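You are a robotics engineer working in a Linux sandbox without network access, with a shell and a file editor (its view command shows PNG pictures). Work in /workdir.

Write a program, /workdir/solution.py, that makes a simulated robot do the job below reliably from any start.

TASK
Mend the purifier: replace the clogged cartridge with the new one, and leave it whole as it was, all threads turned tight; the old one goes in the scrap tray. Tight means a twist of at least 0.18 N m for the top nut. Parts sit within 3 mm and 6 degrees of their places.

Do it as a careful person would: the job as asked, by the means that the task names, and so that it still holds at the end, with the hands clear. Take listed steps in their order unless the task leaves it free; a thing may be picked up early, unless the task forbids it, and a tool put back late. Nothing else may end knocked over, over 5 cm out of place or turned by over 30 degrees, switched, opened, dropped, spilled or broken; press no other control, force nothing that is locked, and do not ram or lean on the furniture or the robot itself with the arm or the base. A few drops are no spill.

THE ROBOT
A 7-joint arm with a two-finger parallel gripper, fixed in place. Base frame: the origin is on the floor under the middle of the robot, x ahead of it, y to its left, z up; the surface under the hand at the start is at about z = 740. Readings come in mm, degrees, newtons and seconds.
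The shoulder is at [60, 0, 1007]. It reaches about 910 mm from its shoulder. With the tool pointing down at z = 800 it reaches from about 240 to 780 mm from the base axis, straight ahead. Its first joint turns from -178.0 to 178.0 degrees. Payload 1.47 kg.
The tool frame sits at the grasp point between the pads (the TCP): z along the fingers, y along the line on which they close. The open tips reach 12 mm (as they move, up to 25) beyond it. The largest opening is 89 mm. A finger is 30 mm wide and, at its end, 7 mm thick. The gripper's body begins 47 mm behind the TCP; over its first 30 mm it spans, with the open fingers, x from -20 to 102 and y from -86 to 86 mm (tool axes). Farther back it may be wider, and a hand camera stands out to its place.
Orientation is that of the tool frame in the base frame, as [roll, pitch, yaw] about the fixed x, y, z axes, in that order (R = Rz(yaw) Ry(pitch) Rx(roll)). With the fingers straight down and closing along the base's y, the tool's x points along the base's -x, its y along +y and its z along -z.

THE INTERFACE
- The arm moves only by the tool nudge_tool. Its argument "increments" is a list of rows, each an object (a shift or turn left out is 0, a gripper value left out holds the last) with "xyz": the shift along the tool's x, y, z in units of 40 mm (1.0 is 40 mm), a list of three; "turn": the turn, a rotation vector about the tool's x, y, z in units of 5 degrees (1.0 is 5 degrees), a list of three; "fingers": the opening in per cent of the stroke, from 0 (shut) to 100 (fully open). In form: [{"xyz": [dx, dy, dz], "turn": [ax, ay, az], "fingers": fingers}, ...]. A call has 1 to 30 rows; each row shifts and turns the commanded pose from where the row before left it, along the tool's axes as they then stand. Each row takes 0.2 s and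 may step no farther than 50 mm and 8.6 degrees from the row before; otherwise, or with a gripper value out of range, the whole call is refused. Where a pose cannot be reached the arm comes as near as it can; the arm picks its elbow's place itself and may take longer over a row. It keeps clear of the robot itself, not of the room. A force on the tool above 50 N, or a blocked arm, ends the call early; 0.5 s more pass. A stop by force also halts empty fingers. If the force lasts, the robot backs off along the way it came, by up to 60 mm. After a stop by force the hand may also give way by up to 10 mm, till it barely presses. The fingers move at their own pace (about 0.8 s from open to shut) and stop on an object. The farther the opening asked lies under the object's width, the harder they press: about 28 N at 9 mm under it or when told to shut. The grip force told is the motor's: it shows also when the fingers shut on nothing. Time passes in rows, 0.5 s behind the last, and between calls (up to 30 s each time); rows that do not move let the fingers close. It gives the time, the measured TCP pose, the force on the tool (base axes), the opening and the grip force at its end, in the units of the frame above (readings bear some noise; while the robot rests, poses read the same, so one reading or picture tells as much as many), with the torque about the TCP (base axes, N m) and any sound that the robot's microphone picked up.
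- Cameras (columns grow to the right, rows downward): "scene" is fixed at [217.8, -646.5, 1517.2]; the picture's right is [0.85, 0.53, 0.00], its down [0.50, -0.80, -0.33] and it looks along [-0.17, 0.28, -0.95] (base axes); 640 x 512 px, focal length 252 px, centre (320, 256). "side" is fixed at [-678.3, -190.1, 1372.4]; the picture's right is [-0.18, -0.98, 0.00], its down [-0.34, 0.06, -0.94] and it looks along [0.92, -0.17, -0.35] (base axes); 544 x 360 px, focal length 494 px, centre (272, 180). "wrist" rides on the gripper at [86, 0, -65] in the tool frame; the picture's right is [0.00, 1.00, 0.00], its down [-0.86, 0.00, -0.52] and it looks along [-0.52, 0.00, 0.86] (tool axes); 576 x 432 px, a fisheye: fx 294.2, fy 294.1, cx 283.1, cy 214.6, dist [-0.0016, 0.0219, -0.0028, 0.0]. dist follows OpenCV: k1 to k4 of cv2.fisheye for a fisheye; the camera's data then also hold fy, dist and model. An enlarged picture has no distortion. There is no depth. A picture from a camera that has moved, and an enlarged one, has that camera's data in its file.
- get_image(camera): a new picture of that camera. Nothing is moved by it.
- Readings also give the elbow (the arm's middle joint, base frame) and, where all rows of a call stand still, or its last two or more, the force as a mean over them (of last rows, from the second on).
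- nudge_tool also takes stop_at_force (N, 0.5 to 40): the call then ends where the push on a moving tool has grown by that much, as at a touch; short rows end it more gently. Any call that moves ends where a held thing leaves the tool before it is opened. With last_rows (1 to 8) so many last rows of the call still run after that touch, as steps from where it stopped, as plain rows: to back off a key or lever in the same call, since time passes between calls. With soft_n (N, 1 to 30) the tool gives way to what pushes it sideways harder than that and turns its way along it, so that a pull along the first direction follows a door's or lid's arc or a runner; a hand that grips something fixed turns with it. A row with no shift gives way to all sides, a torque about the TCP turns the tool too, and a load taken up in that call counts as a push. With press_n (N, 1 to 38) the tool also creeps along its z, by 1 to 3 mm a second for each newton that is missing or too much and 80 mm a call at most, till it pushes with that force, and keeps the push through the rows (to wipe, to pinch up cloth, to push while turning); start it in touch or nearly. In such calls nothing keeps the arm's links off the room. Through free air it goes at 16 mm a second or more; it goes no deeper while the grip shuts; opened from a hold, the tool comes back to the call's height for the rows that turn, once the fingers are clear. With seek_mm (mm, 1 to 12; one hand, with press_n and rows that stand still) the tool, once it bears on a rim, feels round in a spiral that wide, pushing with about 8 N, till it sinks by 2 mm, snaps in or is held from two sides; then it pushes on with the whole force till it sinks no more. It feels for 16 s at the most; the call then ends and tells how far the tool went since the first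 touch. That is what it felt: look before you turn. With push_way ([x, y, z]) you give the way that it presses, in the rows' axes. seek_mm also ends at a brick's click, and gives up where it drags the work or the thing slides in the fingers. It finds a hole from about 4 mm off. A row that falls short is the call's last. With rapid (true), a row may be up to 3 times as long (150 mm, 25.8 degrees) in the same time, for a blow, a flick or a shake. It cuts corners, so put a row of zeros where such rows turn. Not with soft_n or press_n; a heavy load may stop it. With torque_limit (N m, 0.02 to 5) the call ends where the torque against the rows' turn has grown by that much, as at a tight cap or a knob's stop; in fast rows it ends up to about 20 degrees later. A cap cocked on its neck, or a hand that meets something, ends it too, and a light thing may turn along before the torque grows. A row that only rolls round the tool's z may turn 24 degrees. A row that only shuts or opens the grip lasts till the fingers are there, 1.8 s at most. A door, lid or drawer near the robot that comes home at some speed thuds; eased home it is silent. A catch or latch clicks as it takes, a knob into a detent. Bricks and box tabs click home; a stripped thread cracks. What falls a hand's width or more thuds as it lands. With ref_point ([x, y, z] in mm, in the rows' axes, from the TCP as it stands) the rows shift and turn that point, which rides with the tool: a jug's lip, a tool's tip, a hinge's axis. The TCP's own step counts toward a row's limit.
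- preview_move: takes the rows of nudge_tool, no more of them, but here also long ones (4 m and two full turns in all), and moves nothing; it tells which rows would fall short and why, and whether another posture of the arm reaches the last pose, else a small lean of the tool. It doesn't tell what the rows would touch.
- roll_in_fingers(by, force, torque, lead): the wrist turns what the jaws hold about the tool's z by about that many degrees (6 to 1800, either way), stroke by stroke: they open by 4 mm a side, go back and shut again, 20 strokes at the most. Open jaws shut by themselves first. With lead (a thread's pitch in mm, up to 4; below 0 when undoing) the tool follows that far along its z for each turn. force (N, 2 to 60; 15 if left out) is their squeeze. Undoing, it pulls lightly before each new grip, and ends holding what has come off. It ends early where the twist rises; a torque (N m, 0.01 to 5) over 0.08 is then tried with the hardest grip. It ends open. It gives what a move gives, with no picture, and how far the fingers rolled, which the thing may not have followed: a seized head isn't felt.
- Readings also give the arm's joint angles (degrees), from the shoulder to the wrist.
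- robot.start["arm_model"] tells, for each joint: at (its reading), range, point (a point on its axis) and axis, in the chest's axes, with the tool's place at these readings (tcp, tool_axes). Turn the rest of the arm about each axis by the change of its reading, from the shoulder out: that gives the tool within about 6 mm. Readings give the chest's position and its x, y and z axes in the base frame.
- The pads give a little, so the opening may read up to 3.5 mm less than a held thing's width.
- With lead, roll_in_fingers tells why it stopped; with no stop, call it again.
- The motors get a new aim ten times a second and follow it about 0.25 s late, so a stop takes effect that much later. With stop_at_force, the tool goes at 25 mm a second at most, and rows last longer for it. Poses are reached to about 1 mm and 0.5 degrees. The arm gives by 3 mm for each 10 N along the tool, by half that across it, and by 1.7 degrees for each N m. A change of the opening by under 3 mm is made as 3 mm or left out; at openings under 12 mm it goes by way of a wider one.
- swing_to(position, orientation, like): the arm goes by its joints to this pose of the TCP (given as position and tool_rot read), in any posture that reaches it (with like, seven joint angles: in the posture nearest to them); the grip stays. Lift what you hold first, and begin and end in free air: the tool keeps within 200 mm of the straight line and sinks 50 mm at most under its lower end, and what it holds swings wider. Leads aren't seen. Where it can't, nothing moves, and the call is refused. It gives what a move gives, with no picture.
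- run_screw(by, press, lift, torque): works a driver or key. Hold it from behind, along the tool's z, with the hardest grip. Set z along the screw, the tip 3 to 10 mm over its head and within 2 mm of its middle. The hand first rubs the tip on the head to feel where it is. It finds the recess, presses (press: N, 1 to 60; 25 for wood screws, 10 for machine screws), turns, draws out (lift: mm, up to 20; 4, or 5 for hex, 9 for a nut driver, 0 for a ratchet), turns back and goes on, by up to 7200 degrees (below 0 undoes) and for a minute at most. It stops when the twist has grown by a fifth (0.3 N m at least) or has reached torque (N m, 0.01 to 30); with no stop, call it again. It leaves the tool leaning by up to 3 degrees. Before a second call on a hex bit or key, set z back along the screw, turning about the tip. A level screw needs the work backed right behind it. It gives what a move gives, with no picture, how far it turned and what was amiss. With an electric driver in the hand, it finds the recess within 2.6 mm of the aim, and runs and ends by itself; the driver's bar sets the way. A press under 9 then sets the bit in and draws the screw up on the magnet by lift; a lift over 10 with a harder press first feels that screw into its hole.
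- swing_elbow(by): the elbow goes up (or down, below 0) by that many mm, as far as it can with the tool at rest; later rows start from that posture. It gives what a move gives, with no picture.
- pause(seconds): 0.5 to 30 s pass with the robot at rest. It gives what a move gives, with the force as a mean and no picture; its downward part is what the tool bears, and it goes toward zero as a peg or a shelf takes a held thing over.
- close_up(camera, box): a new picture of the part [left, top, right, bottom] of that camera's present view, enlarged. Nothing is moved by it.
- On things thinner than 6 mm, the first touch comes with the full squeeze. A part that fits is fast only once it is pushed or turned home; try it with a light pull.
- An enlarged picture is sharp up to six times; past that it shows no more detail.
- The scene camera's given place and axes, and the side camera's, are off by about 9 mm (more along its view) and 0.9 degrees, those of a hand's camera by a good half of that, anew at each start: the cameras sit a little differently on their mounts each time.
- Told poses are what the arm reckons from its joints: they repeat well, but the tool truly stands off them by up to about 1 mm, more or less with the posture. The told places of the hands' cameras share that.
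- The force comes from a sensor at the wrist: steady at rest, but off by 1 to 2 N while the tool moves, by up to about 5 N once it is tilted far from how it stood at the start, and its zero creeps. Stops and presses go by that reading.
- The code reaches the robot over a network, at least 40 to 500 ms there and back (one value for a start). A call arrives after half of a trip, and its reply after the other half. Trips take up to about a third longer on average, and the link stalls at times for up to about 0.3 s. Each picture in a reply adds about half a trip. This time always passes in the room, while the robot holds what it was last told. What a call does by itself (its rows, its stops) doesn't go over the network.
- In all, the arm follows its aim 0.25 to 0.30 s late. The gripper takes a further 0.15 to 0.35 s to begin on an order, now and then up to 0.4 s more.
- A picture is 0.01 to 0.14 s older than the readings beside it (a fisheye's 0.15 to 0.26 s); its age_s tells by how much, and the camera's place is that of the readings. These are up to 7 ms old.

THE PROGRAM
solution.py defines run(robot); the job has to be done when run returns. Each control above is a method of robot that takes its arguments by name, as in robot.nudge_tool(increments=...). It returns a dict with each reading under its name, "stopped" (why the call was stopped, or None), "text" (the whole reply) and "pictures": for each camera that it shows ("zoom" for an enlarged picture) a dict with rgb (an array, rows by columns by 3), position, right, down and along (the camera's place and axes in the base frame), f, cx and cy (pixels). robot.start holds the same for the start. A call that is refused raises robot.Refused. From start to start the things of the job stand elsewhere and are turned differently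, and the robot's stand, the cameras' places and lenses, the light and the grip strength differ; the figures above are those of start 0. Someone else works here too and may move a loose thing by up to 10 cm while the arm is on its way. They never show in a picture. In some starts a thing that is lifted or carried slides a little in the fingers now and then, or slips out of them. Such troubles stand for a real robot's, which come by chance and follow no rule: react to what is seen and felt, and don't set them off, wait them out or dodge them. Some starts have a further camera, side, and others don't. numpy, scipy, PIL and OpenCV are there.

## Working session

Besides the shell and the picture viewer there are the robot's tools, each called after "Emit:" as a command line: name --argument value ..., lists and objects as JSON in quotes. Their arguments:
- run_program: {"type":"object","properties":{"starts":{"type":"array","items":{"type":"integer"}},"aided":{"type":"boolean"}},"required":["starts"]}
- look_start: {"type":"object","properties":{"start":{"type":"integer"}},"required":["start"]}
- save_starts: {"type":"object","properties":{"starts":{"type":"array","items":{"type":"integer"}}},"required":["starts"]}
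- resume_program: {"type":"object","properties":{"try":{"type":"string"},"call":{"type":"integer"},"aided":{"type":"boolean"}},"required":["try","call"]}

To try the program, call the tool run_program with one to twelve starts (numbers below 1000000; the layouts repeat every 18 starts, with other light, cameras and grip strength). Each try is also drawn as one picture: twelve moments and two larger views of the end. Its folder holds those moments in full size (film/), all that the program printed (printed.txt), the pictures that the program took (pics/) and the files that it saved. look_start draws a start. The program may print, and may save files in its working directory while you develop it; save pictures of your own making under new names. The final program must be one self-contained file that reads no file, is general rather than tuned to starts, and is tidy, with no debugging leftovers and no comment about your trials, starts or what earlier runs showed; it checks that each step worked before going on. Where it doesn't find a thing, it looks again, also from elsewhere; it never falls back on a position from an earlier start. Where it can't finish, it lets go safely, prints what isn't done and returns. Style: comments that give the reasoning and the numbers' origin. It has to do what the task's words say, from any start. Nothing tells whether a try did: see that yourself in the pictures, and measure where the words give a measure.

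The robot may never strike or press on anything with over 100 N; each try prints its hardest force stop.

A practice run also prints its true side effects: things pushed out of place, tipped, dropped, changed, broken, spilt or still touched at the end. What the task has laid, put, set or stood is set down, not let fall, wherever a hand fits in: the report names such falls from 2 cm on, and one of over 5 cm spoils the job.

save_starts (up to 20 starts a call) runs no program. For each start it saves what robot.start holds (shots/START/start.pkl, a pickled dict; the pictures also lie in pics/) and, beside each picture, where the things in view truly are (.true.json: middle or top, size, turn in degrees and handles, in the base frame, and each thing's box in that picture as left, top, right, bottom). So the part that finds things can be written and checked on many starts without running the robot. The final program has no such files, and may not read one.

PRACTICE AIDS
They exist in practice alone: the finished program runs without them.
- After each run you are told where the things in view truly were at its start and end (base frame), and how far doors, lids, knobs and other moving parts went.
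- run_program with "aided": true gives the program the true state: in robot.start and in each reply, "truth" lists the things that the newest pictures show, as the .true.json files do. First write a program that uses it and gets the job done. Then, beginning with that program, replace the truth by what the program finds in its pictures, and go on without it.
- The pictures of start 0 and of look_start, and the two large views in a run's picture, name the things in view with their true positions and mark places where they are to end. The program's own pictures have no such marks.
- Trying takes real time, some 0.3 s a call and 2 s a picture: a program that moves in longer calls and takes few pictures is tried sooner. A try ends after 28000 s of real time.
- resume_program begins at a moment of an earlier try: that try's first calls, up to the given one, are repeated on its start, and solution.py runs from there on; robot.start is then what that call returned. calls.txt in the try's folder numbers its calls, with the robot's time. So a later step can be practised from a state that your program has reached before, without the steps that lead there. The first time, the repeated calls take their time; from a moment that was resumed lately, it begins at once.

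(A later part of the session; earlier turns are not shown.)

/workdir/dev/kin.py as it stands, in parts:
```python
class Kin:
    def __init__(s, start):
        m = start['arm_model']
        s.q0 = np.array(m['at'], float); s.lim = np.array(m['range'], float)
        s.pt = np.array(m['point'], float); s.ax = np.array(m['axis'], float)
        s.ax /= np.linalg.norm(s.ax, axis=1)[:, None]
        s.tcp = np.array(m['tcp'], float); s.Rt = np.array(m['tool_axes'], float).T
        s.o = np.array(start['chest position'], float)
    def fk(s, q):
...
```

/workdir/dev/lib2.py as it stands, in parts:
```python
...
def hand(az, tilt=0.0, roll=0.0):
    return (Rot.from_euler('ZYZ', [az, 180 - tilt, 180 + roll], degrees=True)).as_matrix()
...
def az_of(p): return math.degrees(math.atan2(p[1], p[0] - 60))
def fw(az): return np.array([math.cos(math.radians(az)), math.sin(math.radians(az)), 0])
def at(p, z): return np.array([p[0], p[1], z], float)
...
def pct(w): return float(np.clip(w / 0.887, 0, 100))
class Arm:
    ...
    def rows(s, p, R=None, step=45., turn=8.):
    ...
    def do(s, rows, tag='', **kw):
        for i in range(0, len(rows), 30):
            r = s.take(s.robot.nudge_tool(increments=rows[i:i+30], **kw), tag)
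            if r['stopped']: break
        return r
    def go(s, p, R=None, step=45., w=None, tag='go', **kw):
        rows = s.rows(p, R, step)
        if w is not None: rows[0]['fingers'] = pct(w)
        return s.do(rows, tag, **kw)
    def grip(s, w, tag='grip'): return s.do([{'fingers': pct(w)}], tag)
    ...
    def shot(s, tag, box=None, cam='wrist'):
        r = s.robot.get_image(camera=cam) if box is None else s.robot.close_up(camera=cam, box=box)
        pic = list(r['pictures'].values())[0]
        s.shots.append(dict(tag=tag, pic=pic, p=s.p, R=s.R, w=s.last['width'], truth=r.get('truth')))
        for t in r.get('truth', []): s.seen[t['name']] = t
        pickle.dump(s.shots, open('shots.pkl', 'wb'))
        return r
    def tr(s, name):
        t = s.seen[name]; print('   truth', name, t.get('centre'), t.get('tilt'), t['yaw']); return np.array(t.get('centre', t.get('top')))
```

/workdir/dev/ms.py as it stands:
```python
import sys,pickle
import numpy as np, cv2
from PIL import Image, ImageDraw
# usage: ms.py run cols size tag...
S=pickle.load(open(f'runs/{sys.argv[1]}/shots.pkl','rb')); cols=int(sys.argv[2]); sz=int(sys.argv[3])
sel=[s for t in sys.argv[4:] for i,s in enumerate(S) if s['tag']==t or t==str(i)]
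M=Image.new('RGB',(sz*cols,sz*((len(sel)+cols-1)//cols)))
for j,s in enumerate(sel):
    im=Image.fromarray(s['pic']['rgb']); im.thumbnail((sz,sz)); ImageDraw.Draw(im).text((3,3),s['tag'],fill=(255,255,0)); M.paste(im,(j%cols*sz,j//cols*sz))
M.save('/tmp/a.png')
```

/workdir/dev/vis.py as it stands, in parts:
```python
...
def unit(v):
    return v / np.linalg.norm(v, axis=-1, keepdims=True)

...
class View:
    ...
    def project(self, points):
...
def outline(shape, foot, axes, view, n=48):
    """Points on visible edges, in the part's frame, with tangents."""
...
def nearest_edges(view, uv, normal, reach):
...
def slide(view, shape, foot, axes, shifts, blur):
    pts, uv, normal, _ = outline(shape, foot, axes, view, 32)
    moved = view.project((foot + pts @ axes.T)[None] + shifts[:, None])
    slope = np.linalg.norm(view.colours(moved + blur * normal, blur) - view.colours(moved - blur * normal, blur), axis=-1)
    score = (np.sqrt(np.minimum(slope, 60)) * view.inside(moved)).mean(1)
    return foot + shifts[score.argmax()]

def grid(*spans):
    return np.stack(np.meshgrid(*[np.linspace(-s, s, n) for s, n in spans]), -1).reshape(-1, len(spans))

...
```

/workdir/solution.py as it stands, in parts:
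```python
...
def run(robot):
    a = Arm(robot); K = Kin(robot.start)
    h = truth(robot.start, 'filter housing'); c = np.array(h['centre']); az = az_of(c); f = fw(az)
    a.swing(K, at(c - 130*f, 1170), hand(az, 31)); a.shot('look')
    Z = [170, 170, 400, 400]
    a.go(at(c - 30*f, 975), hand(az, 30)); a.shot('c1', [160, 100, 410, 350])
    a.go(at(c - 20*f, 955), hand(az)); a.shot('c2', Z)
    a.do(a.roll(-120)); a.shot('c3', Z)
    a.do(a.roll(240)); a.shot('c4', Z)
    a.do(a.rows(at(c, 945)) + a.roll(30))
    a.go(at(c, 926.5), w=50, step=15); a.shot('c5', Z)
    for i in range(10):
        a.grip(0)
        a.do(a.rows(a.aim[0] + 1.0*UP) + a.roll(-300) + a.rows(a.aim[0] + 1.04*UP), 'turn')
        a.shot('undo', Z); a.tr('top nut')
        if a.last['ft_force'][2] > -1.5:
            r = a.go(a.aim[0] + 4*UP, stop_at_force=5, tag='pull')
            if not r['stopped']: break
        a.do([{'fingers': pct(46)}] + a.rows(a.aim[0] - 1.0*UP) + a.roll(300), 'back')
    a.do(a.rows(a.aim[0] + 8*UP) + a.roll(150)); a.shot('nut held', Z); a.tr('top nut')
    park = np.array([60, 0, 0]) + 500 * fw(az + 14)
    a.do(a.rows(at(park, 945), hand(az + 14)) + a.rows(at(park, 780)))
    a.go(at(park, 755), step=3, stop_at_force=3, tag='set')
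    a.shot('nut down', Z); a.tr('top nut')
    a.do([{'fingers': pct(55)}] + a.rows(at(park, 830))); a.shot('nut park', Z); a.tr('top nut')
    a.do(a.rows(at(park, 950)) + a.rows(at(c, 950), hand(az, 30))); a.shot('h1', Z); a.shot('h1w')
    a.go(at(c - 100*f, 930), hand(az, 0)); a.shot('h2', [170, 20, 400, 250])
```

View /tmp/a.png

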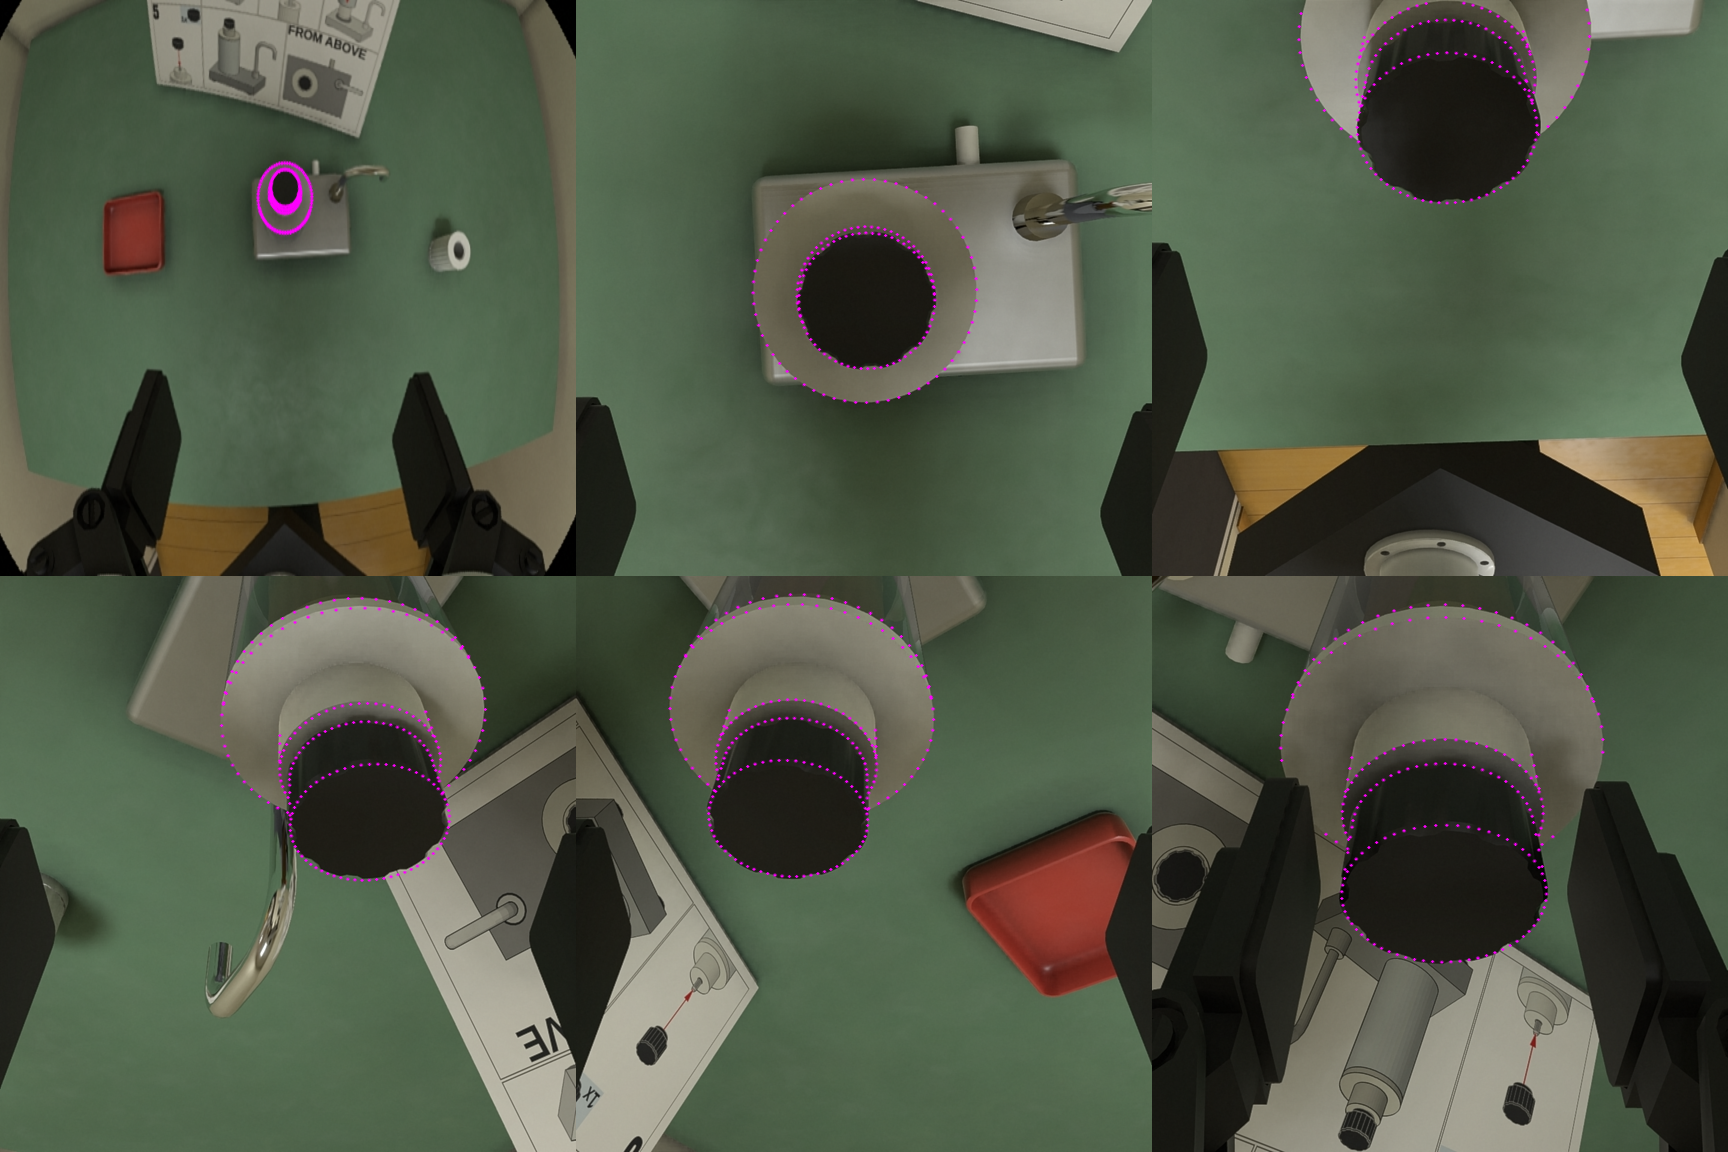

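```bash
cd /workdir; cat > dev/e6.py <<'E'
def run(robot):
    a = Arm(robot); K = Kin(dict(arm_model=pickle.load(open('/workdir/shots/0/start.pkl','rb'))['arm_model'], **{'chest position':[0,0,1007]})) if 0 else None
    a.shot('s')
    c = np.array([465.3, -464.7, 0]); az = az_of(c); f = fw(az); T = 30
    Z = [160, 170, 410, 420]; Y = [160, 110, 410, 360]
    SH = np.array([60., 0, 0])
    def take(p, z, w, name, up, az):
        a.go(at(p, z + 45), hand(az, T), w=w + 16); a.shot(name + ' above', Y)
        a.go(at(p, z), step=12, stop_at_force=6)
        a.grip(0); a.shot(name + ' gripped', Z)
        a.go(at(p, z + up), step=20); a.shot(name + ' held', Z); a.shot(name + ' heldw'); a.tr(name)
    def put(p, z, zc, w, name, az):
        a.do(a.rows(at(p, zc), hand(az, T)) + a.rows(at(p, z + 10)))
        a.go(at(p, z - 5), step=3, stop_at_force=3, tag='set'); a.shot(name + ' down', Z)
        a.do([{'fingers': pct(w + 16)}] + a.rows(at(p, z + 45))); a.shot(name + ' parked', Y); a.tr(name)
    a.go(at(c, 990), hand(az, T))
    take(c, 912, 40, 'filter housing', 148, az)
    ph = SH + 500 * fw(az + 30); put(ph, 880, 1060, 40, 'filter housing', az + 30)
    a.do(a.rows(at(ph, 980)) + a.rows(at(c, 980), hand(az, T))); a.shot('open', Y)
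    take(c, 891, 24, 'pressure plate', 65, az)
    pp = SH + 500 * fw(az - 2); put(pp, 775, 956, 24, 'pressure plate', az - 2)
    a.do(a.rows(at(pp, 960)) + a.rows(at(c, 960), hand(az, T))); a.shot('open2', Y)
    take(c, 862, 50, 'clogged cartridge', 140, az)
    t = np.array([670., -260, 0]); put(t, 826, 1002, 50, 'clogged cartridge', az_of(t))
    a.do(a.rows(at(t, 1000)) + a.rows(at(c, 960), hand(az, T))); a.shot('bare', Y)
    a.go(at(c, 900)); a.shot('bare2', Z)
    a.go(at(c - 20 * f, 1170), hand(az, T)); a.shot('table')
    n = np.array([208., -639, 0])
    a.go(at(n, 1000), hand(az_of(n), T)); a.shot('newfar')
    take(n, 822, 50, 'new cartridge', 180, az_of(n))
    a.go(at(c, 1002), hand(az, T)); a.shot('new over', Z); a.tr('new cartridge')
E
cat dev/lib2.py dev/kin.py dev/e6.py > solution.py; sed -i 's/; K = Kin(dict.*$//' solution.py
```

```text
(no output)
```

Emit:
resume_program --try "006_start0" --call 60 --aided true

```text
start 0: the program ran to its end; ended at 181 s after 63 calls; force stops 0; side effects: purifier new is still touched; picture: runs/007_start0/film.png
truly, at the start (base frame, mm): new cartridge middle [208.0, -639.0, 778.0], turned 14.0 degrees; pressure plate middle [465.0, -465.0, 866.0], turned -135.0 degrees; filter housing middle [465.0, -465.0, 836.0], turned -135.0 degrees; top nut middle [465.0, -465.0, 910.0], turned -135.0 degrees; clogged cartridge middle [465.0, -465.0, 818.0], turned -135.0 degrees; scrap tray top [670.0, -260.0, 744.0], turned -135.0 degrees
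truly, at the end (base frame, mm): new cartridge middle [466.0, -465.0, 957.0], turned 42.0 degrees; pressure plate middle [375.0, -388.0, 750.0], turned -136.0 degrees; filter housing middle [534.0, -161.0, 804.0], turned -105.0 degrees; top nut middle [471.0, -287.0, 750.0], turned -30.0 degrees; clogged cartridge middle [671.0, -261.0, 782.0], turned -109.0 degrees; scrap tray top [670.0, -260.0, 744.0], turned -135.0 degrees; purifier base middle [437.0, -508.0, 825.0], turned -135.0 degrees; leaflet middle [672.0, -640.0, 873.0], turned -152.0 degrees; scrap tray middle [670.0, -260.0, 752.0], turned -135.0 degrees
11, 120, 18, 8, -14] 
[grip] 149.7/63 p=[465.0, -464.0, 862.4] d=[-0.3  0.7  0.4] e=[-0.  -0.1  0.1] F=[-0.4, 0.2, 0.1] Mz=-0.01 w=49.6 g=27.6 J=[-37, 22, -11, 120, 18, 8, -14] 
[go] 152.0/67 p=[465.3, -463.6, 1002.3] d=[0.  1.1 0.3] e=[ 0.1 -0.1  0.1] F=[-0.4, 0.5, -1.0] Mz=-0.02 w=49.6 g=27.8 J=[-30, 9, -20, 113, 6, 29, -4] 
   truth clogged cartridge [466.0, -465.0, 958.0] 0 -135.0
[] 155.4/74 p=[669.8, -259.5, 835.1] d=[-0.2  0.5 -0.9] e=[-0.4 -0.2 -0.1] F=[-0.3, 0.5, -1.0] Mz=-0.04 w=49.6 g=28.1 J=[-18, 32, -4, 110, 7, 8, -5] 
[set] 157.2/76 p=[670.5, -259.7, 826.4] d=[0.5 0.3 5.4] e=[-0.3 -0.2 -0.1] F=[-0.5, 0.4, 0.3] Mz=-0.04 w=49.6 g=27.7 J=[-19, 33, -4, 110, 8, 8, -6] stopped in row 5: the force on the tool changed by as much as was asked; the commanded pose now lies on the row's line, as far along as the tool got
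[] 158.9/79 p=[669.4, -259.7, 869.4] d=[-0.6  0.3 -1.6] e=[ 0.   0.1 -0. ] F=[-0.1, 0.5, -0.4] Mz=-0.05 w=65.6 g=0.0 J=[-18, 28, -5, 109, 7, 13, -5] 
   truth clogged cartridge [671.0, -261.0, 782.0] 0 -109.0
[] 162.6/83 p=[466.7, -464.4, 959.1] d=[ 1.4  0.3 -0.9] e=[0.3 0.1 0.3] F=[-0.6, 0.6, 0.1] Mz=-0.01 w=65.6 g=0.1 J=[-30, 12, -19, 116, 9, 23, -7] 
[go] 163.8/85 p=[465.5, -464.8, 901.0] d=[ 0.2 -0.1  1. ] e=[0.2 0.1 0.2] F=[-0.5, 0.3, 0.4] Mz=-0.02 w=65.6 g=0.1 J=[-33, 18, -16, 119, 15, 14, -11] 
[go] 166.8/88 p=[452.8, -451.0, 1169.1] d=[ 0.6 -1.4 -0.9] e=[0.3 0.1 0.2] F=[-0.6, 0.5, 0.0] Mz=-0.01 w=65.6 g=0.0 J=[-28, 2, -22, 93, 1, 55, -1] 
[go] 169.3/91 p=[208.9, -639.5, 1000.5] d=[ 0.9 -0.5  0.5] e=[ 0.3 -0.1  0.2] F=[-0.3, 0.6, 0.3] Mz=0.0 w=65.6 g=0.1 J=[-48, 18, -32, 102, 18, 33, -12] 
[go] 170.8/93 p=[207.8, -639.1, 867.9] d=[-0.2 -0.1  0.9] e=[0.2 0.  0.1] F=[-0.7, 0.6, 0.4] Mz=0.01 w=65.6 g=0.0 J=[-55, 29, -22, 109, 30, 15, -22] 
[go] 173.5/96 p=[208.0, -639.0, 822.0] d=[0. 0. 0.] e=[0.3 0.1 0.1] F=[-0.8, 0.5, 0.1] Mz=0.03 w=65.6 g=0.0 J=[-60, 34, -16, 109, 35, 10, -26] 
[grip] 175.2/99 p=[208.1, -639.0, 822.0] d=[0.1 0.  0. ] e=[0.3 0.1 0.1] F=[-0.7, 0.5, 0.3] Mz=0.02 w=49.6 g=27.8 J=[-60, 34, -16, 109, 35, 10, -26] 
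[go] 178.0/104 p=[208.4, -639.4, 1001.9] d=[ 0.4 -0.4 -0.1] e=[0.3 0.1 0.1] F=[-0.8, 0.6, -0.7] Mz=0.02 w=49.6 g=27.9 J=[-48, 18, -32, 102, 17, 33, -12] 
   truth new cartridge [208.0, -639.0, 958.0] 0 14.0
[go] 180.5/109 p=[465.7, -466.0, 1001.2] d=[ 0.4 -1.3 -0.8] e=[ 0.3  0.1 -0.1] F=[-0.8, 0.1, -0.8] Mz=0.0 w=49.6 g=27.2 J=[-28, 9, -22, 112, 7, 29, -5] 
   truth new cartridge [467.0, -465.0, 957.0] 0 42.0
```

```bash
cd /workdir; cat runs/007*/printed.txt | sed 's/ e=\[[^]]*\]//; s/ Mz=[^ ]*//; s/stopped in row.*/STOP/' | head -32
```

```text
[go] 108.4/3 p=[465.5, -464.6, 988.7] d=[ 0.2  0.1 -1.3] F=[-0.6, 0.3, 0.0] w=54.7 g=0.1 J=[-42, 9, -8, 114, 2, 28, -2] 
[go] 109.4/4 p=[465.3, -464.9, 955.7] d=[ 0.  -0.2 -1.3] F=[-0.5, 0.5, 0.0] w=54.7 g=0.1 J=[-42, 12, -7, 116, 4, 22, -3] 
[go] 112.0/7 p=[464.9, -465.1, 910.9] d=[-0.4 -0.4 -1.1] F=[-0.7, 0.4, 0.0] w=54.7 g=0.0 J=[-42, 16, -6, 119, 5, 16, -4] 
[grip] 114.0/11 p=[465.3, -464.6, 910.7] d=[ 0.   0.1 -1.3] F=[-0.6, 0.4, 0.1] w=40.0 g=27.5 J=[-42, 16, -7, 119, 5, 16, -4] 
[go] 117.2/16 p=[466.3, -464.7, 1058.4] d=[ 1.   0.  -1.6] F=[-0.4, 0.4, -1.2] w=40.0 g=27.5 J=[-40, 6, -9, 106, 1, 38, -1] 
   truth filter housing [466.0, -465.0, 983.0] 0 -135.0
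[] 120.5/22 p=[533.2, -160.8, 888.8] d=[ 0.2  1.2 -1.2] F=[-0.9, 0.3, -1.3] w=40.0 g=27.7 J=[-28, 0, 9, 145, -1, 6, 1] 
[set] 122.2/24 p=[533.4, -160.8, 878.8] d=[0.4 1.2 3.8] F=[-0.6, 0.8, 0.3] w=40.0 g=27.7 J=[-28, 1, 9, 145, -3, 4, 3] STOP
[] 124.1/27 p=[532.3, -162.1, 924.5] d=[-0.7 -0.1 -0.5] F=[-0.2, 0.6, -0.3] w=56.4 g=0.0 J=[-27, -6, 9, 143, 2, 13, -1] 
   truth filter housing [534.0, -161.0, 804.0] 0 -105.0
[] 126.8/31 p=[466.1, -465.8, 980.7] d=[ 0.8 -1.1  0.7] F=[-0.1, 0.6, 0.0] w=56.4 g=0.0 J=[-41, 10, -8, 115, 4, 25, -4] 
[go] 128.4/33 p=[465.7, -465.5, 935.8] d=[ 0.4 -0.8 -0.2] F=[-0.3, 0.5, 0.0] w=40.5 g=0.0 J=[-41, 14, -8, 118, 5, 18, -4] 
[go] 131.8/37 p=[466.0, -465.1, 891.6] d=[ 0.7 -0.4  0.6] F=[-0.4, 0.5, 0.1] w=40.5 g=0.0 J=[-42, 18, -7, 120, 7, 12, -5] 
[grip] 133.2/38 p=[466.6, -465.8, 891.8] d=[ 1.3 -1.1  0.8] F=[-0.4, 0.4, 0.5] w=26.0 g=28.0 J=[-42, 18, -7, 120, 7, 12, -5] 
[go] 134.9/42 p=[466.2, -465.8, 957.7] d=[ 0.9 -1.1  1.7] F=[-0.4, 0.5, -0.2] w=26.0 g=27.8 J=[-40, 12, -9, 116, 4, 22, -3] 
   truth pressure plate [465.0, -465.0, 931.0] 0 -135.0
[] 137.5/48 p=[376.0, -389.0, 786.4] d=[ 0.7 -0.9  1.4] F=[-0.6, 0.6, -0.2] w=26.0 g=27.5 J=[-57, 19, 10, 145, 19, -14, -17] 
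[set] 139.3/50 p=[375.8, -389.2, 776.1] d=[ 0.5 -1.1  6.1] F=[-0.6, 0.5, 0.3] w=26.0 g=27.9 J=[-58, 21, 11, 144, 18, -16, -17] STOP
[] 140.9/53 p=[375.7, -386.9, 819.2] d=[ 0.4  1.2 -0.8] F=[-0.9, 0.6, -0.6] w=39.6 g=0.1 J=[-52, 12, 5, 146, 21, -8, -18] 
   truth pressure plate [375.0, -388.0, 750.0] 0 -136.0
[] 143.3/56 p=[465.3, -463.5, 959.9] d=[ 0.   1.2 -0.1] F=[-0.2, 0.7, 0.0] w=39.6 g=0.1 J=[-31, 12, -18, 116, 8, 22, -6] 
[go] 145.1/58 p=[465.0, -463.9, 906.8] d=[-0.3  0.8 -0.2] F=[-0.2, 0.4, 0.0] w=65.6 g=0.1 J=[-33, 17, -15, 119, 13, 15, -10] 
[go] 147.8/61 p=[465.1, -463.9, 862.1] d=[-0.2  0.8  0.1] F=[-0.5, 0.2, -0.1] w=65.6 g=0.1 J=[-36, 22, -11, 120, 18, 8, -14] 
[grip] 149.7/63 p=[465.0, -464.0, 862.4] d=[-0.3  0.7  0.4] F=[-0.4, 0.2, 0.1] w=49.6 g=27.6 J=[-37, 22, -11, 120, 18, 8, -14] 
[go] 152.0/67 p=[465.3, -463.6, 1002.3] d=[0.  1.1 0.3] F=[-0.4, 0.5, -1.0] w=49.6 g=27.8 J=[-30, 9, -20, 113, 6, 29, -4] 
   truth clogged cartridge [466.0, -465.0, 958.0] 0 -135.0
[] 155.4/74 p=[669.8, -259.5, 835.1] d=[-0.2  0.5 -0.9] F=[-0.3, 0.5, -1.0] w=49.6 g=28.1 J=[-18, 32, -4, 110, 7, 8, -5] 
[set] 157.2/76 p=[670.5, -259.7, 826.4] d=[0.5 0.3 5.4] F=[-0.5, 0.4, 0.3] w=49.6 g=27.7 J=[-19, 33, -4, 110, 8, 8, -6] STOP
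[] 158.9/79 p=[669.4, -259.7, 869.4] d=[-0.6  0.3 -1.6] F=[-0.1, 0.5, -0.4] w=65.6 g=0.0 J=[-18, 28, -5, 109, 7, 13, -5] 
   truth clogged cartridge [671.0, -261.0, 782.0] 0 -109.0
[] 162.6/83 p=[466.7, -464.4, 959.1] d=[ 1.4  0.3 -0.9] F=[-0.6, 0.6, 0.1] w=65.6 g=0.1 J=[-30, 12, -19, 116, 9, 23, -7] 
[go] 163.8/85 p=[465.5, -464.8, 901.0] d=[ 0.2 -0.1  1. ] F=[-0.5, 0.3, 0.4] w=65.6 g=0.1 J=[-33, 18, -16, 119, 15, 14, -11] 
```

```bash
cd /workdir; python3 dev/ms.py 007_start0 4 480 "filter housing held" "filter housing parked" "pressure plate above" "pressure plate held" "pressure plate parked" "clogged cartridge above" "clogged cartridge parked" bare2 table "new cartridge above" "new over" "filter housing heldw"
```

```text
(no output)
```

View /tmp/a.png

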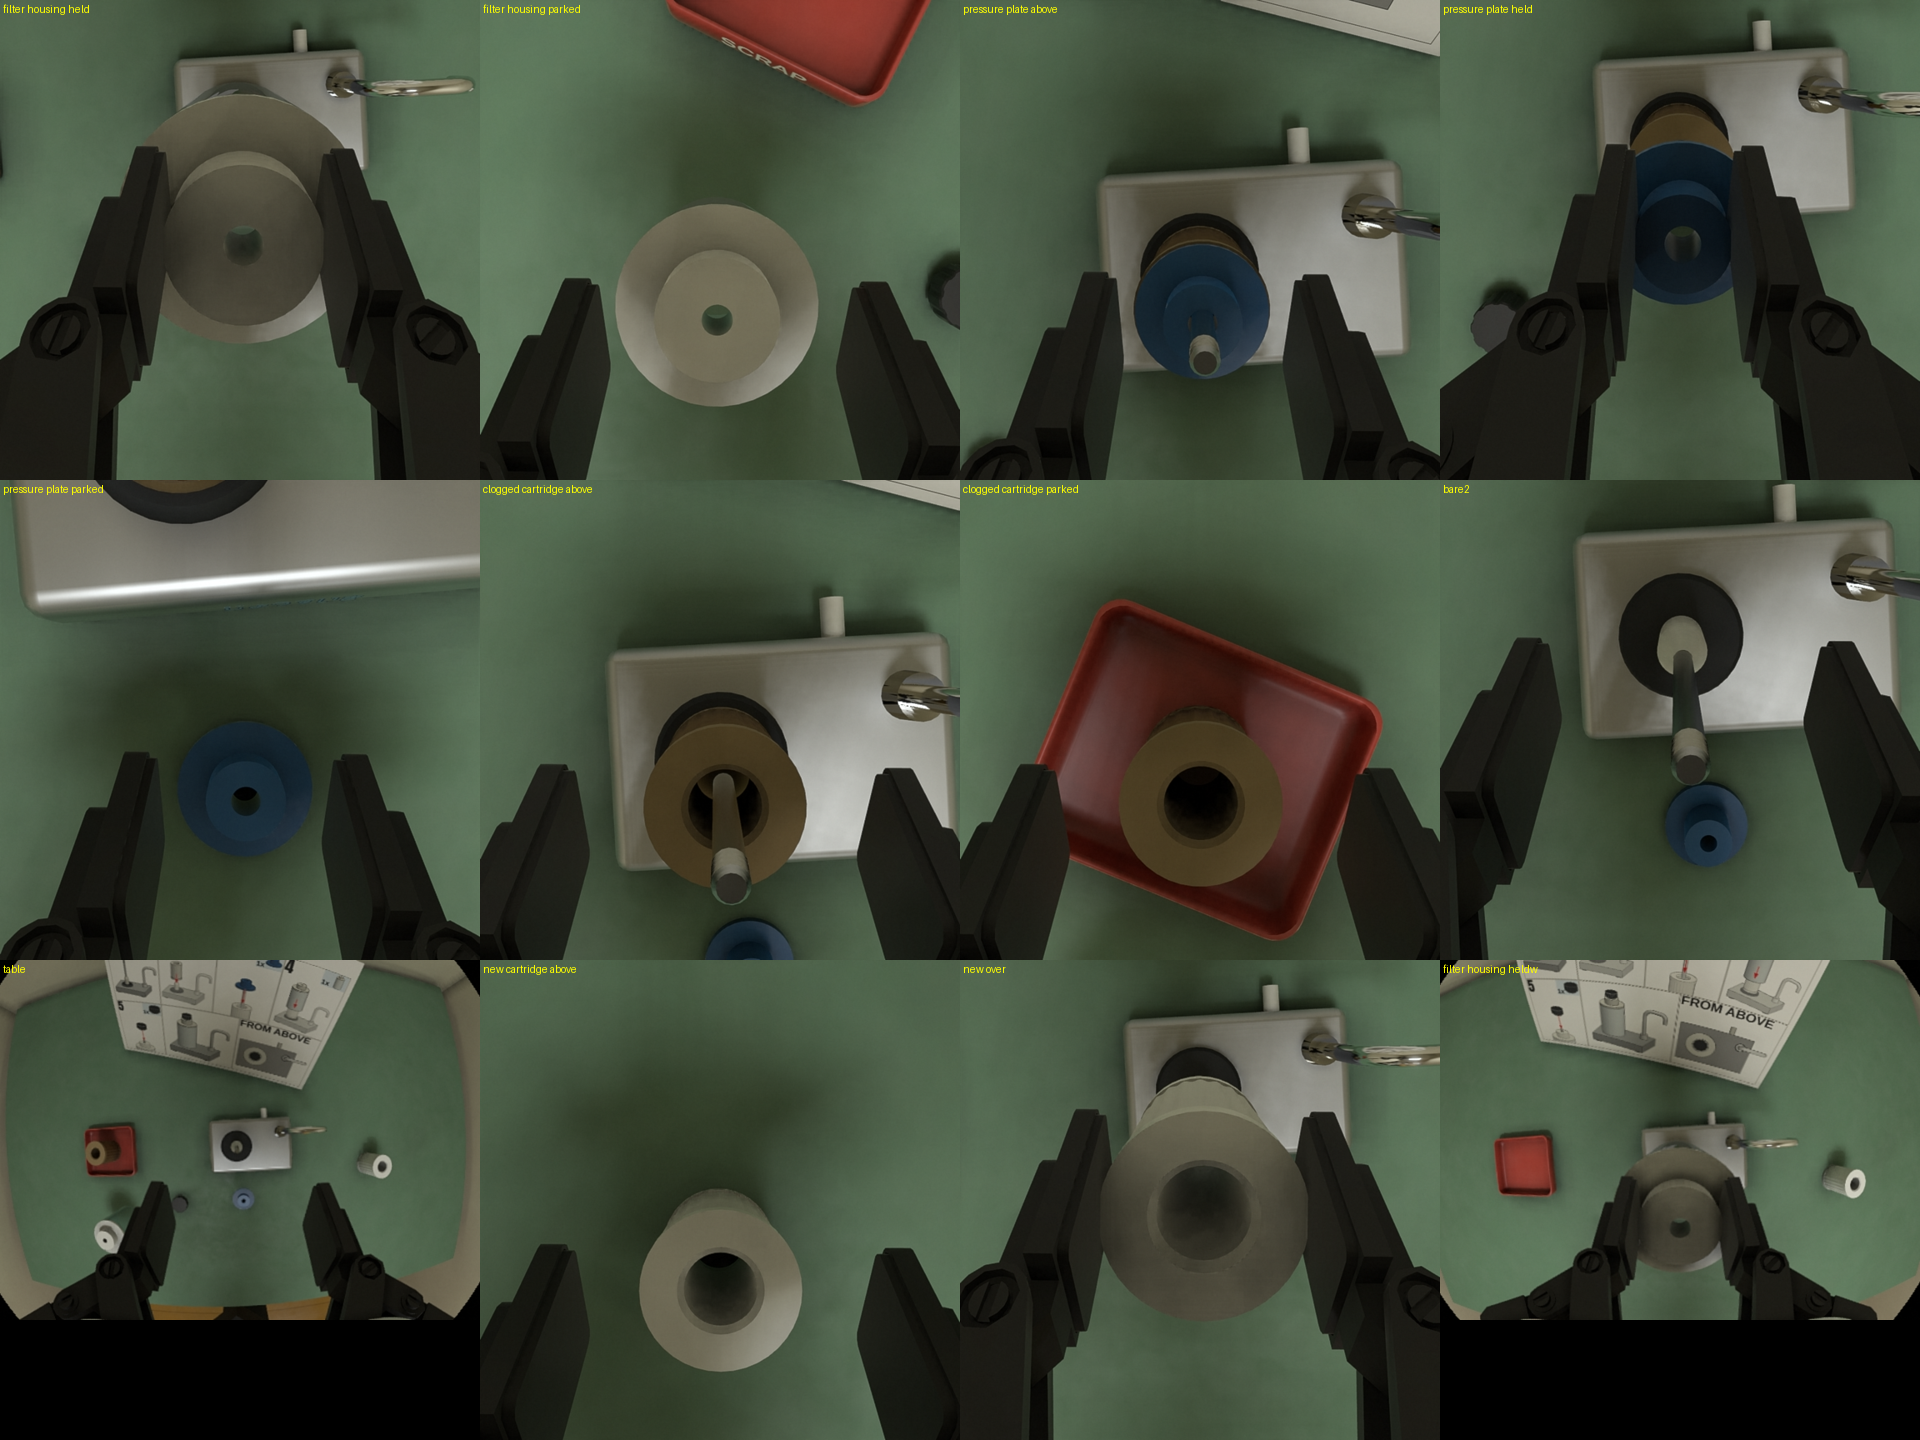

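```bash
cd /workdir; cat > dev/geo.py <<'E'
import sys,pickle; sys.path.insert(0,'dev')
from vis import *
np.set_printoptions(precision=2,suppress=True,linewidth=200)
I=np.eye(3)
mount=np.array([-2.55,-1.37,2.83,0.12,0.14,-0.31])
S=pickle.load(open('runs/007_start0/shots.pkl','rb'))
def V(tag): 
    s=[s for s in S if s['tag']==tag][0]; return View(s['pic'],mount,hand=(s['p'],s['R'],s['w']))
def ringfit(tag,c,r,z,solids=[]):
    v=V(tag); x=np.array([c[0],c[1],r],float)
    sh=dict(rims=[(r,0)],solids=[(a,b-z,d-z) for a,b,d in solids])
    f=slide(v,sh,np.r_[x[:2],z],I,grid((1.5,13),(1.5,13),(0,1)),1.5); x[:2]=f[:2]
    for reach in (5,3,2):
        sh['rims']=[(x[2],0)]
        pts,uv,n,ids=outline(sh,np.r_[x[:2],z],I,v,96); e,w=nearest_edges(v,uv,n,reach); u=unit(pts)
        fn=lambda y:((v.project(np.r_[y[:2],z]+u*y[2])-e)*n).sum(1)*w
        x=least_squares(fn,x,loss='cauchy',f_scale=.7).x
    print(f'{tag:28s} z={z} ',x,'n',len(pts),'w',w.mean().round(2),'res',np.median(np.abs(fn(x))).round(2))
c=(465.4,-464.6)
ringfit('filter housing above',c,36,882); ringfit('filter housing above',c,20,900)
p=(534,-161)
ringfit('filter housing parked',p,36,850); ringfit('filter housing parked',p,20,868); ringfit('filter housing parked',p,4.8,868)
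ringfit('pressure plate above',c,24,860); ringfit('pressure plate above',c,13,876);ringfit('pressure plate above',c,3,911); ringfit('pressure plate above',c,4,910)
p=(375.3,-388.3)
ringfit('pressure plate parked',p,24,744); ringfit('pressure plate parked',p,13,760); ringfit('pressure plate parked',p,4.6,760)
ringfit('clogged cartridge above',c,25,856); ringfit('clogged cartridge above',c,13,856); ringfit('clogged cartridge above',c,3,911)
p=(208,-639)
ringfit('new cartridge above',p,25,816);ringfit('new cartridge above',p,13,816);ringfit('new cartridge above',p,11,814);ringfit('new cartridge above',p,25,740,[(25,740,816)])
for t in ('bare','bare2'):
  for z in (776,780): ringfit(t,c,32,z)
  ringfit(t,c,3,911)
ims=[]
for t,b in [('bare2',(200,80,380,400)),('pressure plate held',(200,130,380,450)),('clogged cartridge above',(210,260,390,576)),('filter housing held',(200,130,380,450))]:
    im=V(t).rgb[b[1]:b[3],b[0]:b[2]]; im=255*(im/im.max())**.6; ims.append(cv2.resize(im,(450,800),interpolation=cv2.INTER_CUBIC))
cv2.imwrite('/tmp/a.png',np.clip(np.hstack(ims),0,255)[...,::-1])
E
python3 dev/geo.py
```

```text
filter housing above         z=882  [ 465.76 -464.33   35.78] n 92 w 0.95 res 0.18
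filter housing above         z=900  [ 465.71 -464.36   19.85] n 96 w 0.71 res 0.06
filter housing parked        z=850  [ 534.81 -160.58   35.91] n 93 w 0.99 res 0.11
filter housing parked        z=868  [ 534.8  -160.59   19.95] n 96 w 0.58 res 0.06
filter housing parked        z=868  [ 534.82 -160.59    4.89] n 96 w 1.0 res 0.04
pressure plate above         z=860  [ 465.8  -464.79   24.11] n 96 w 0.98 res 0.29
pressure plate above         z=876  [ 465.68 -464.64   12.95] n 96 w 0.31 res 0.02
pressure plate above         z=911  [ 465.67 -464.75    2.92] n 96 w 1.0 res 0.05
pressure plate above         z=910  [ 466.31 -465.3     4.07] n 96 w 0.8 res 0.42
pressure plate parked        z=744  [ 375.56 -387.28   24.11] n 96 w 0.65 res 0.11
pressure plate parked        z=760  [ 375.53 -387.3    13.02] n 96 w 0.46 res 0.04
pressure plate parked        z=760  [ 375.53 -387.29    4.67] n 96 w 1.0 res 0.08
clogged cartridge above      z=856  [ 465.86 -464.62   24.98] n 96 w 0.93 res 0.58
clogged cartridge above      z=856  [ 464.93 -463.73   12.64] n 96 w 0.65 res 0.24
clogged cartridge above      z=911  [ 465.87 -464.83    2.92] n 96 w 0.88 res 0.08
new cartridge above          z=816  [ 208.88 -637.96   24.7 ] n 96 w 0.91 res 0.07
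new cartridge above          z=816  [ 208.86 -637.96   13.28] n 96 w 0.88 res 0.05
new cartridge above          z=814  [ 208.88 -637.92   11.25] n 96 w 0.99 res 0.05Traceback (most recent call last):
  File "/workdir/dev/geo.py", line 28, in <module>
    ringfit('new cartridge above',p,25,816);ringfit('new cartridge above',p,13,816);ringfit('new cartridge above',p,11,814);ringfit('new cartridge above',p,25,740,[(25,740,816)])
                                                                                                                            ~~~~~~~^^^^^^^^^^^^^^^^^^^^^^^^^^^^^^^^^^^^^^^^^^^^^^^
  File "/workdir/dev/geo.py", line 15, in ringfit
    pts,uv,n,ids=outline(sh,np.r_[x[:2],z],I,v,96); e,w=nearest_edges(v,uv,n,reach); u=unit(pts)
                                                        ~~~~~~~~~~~~~^^^^^^^^^^^^^^
  File "/workdir/dev/vis.py", line 103, in nearest_edges
    profile = sum(view.colours(line + k * along[:, None]) for k in (-2, 0, 2)) / 3
              ~~~^^^^^^^^^^^^^^^^^^^^^^^^^^^^^^^^^^^^^^^^^^^^^^^^^^^^^^^^^^^^^
  File "/workdir/dev/vis.py", line 103, in <genexpr>
    profile = sum(view.colours(line + k * along[:, None]) for k in (-2, 0, 2)) / 3
                  ~~~~~~~~~~~~^^^^^^^^^^^^^^^^^^^^^^^^^^^
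  File "/workdir/dev/vis.py", line 46, in colours
    out = cv2.remap(self.blurs[blur], flat, None, cv2.INTER_LINEAR, borderMode=cv2.BORDER_REPLICATE)
cv2.error: OpenCV(4.12.0) /io/opencv/modules/imgproc/src/imgwarp.cpp:1703: error: (-215:Assertion failed) !_map1.empty() in function 'remap'
```

View /tmp/a.png

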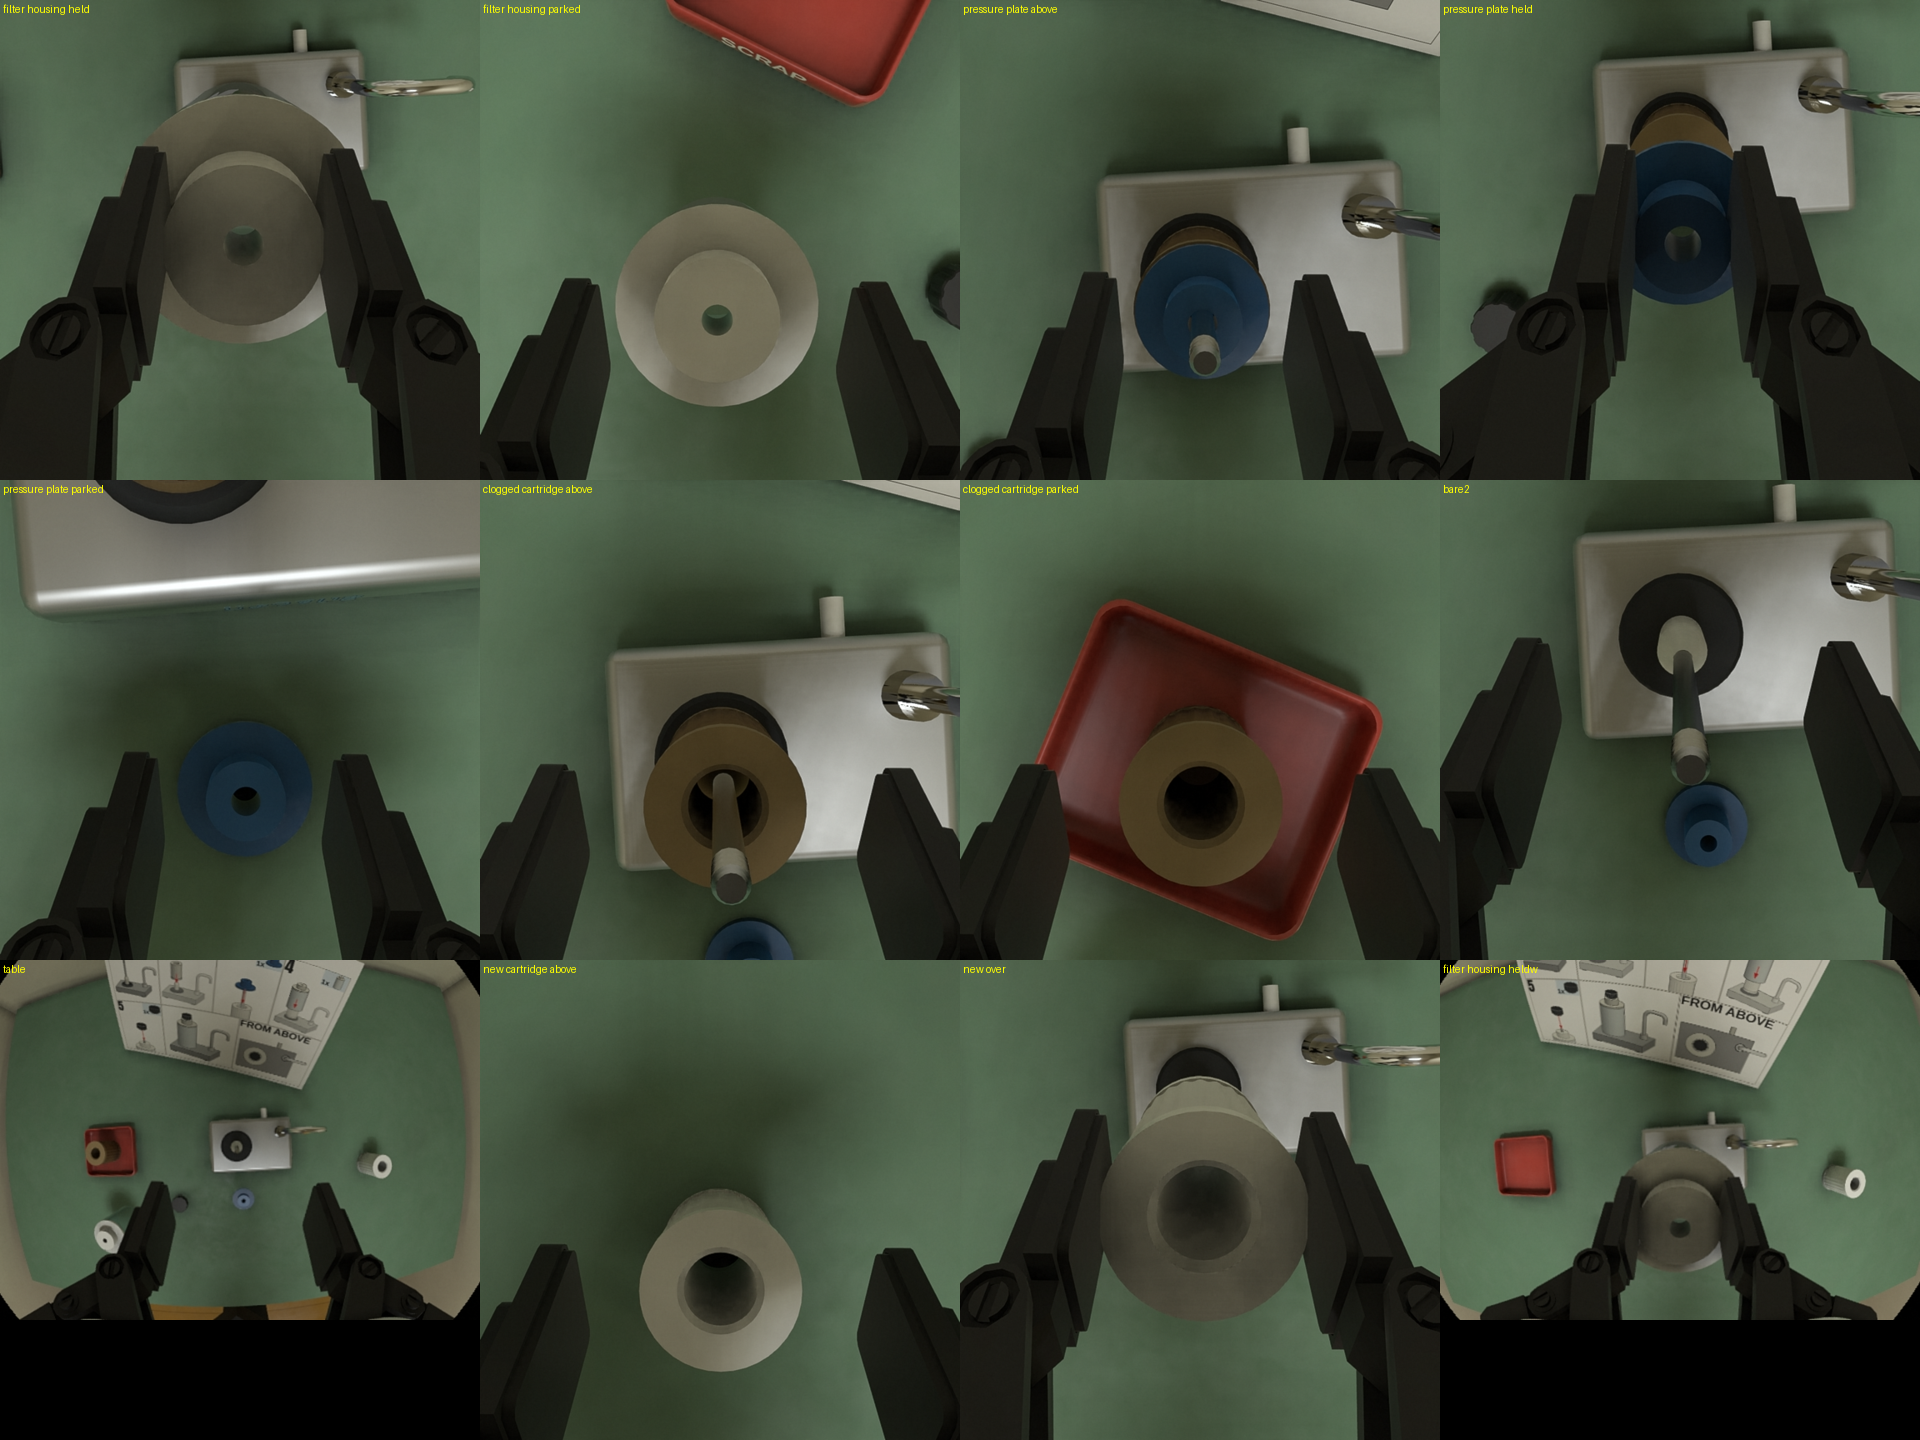

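```bash
cd /workdir; sed -i "s/;ringfit('new cartridge above',p,25,740,\[(25,740,816)\])//" dev/geo.py; python3 dev/geo.py | tail -6; python3 - <<'E'
import cv2
im=cv2.imread('/tmp/a.png'); print(im.shape); cv2.imwrite('/tmp/a.png',cv2.resize(im,None,fx=.7,fy=.7,interpolation=cv2.INTER_AREA))
E
```

```text
bare                         z=776  [ 465.6  -464.52   31.38] n 96 w 0.95 res 0.1
bare                         z=780  [ 466.07 -464.96   30.93] n 96 w 0.95 res 0.1
bare                         z=911  [ 465.56 -464.73    3.04] n 96 w 1.0 res 0.35
bare2                        z=776  [ 465.8  -464.64   31.3 ] n 96 w 0.95 res 0.11
bare2                        z=780  [ 466.37 -465.21   30.73] n 96 w 0.95 res 0.11
bare2                        z=911  [ 466.24 -465.41    2.95] n 96 w 0.89 res 0.28
(800, 1800, 3)[ WARN:0@1.254] global loadsave.cpp:1063 imwrite_ Unsupported depth image for selected encoder is fallbacked to CV_8U.
```

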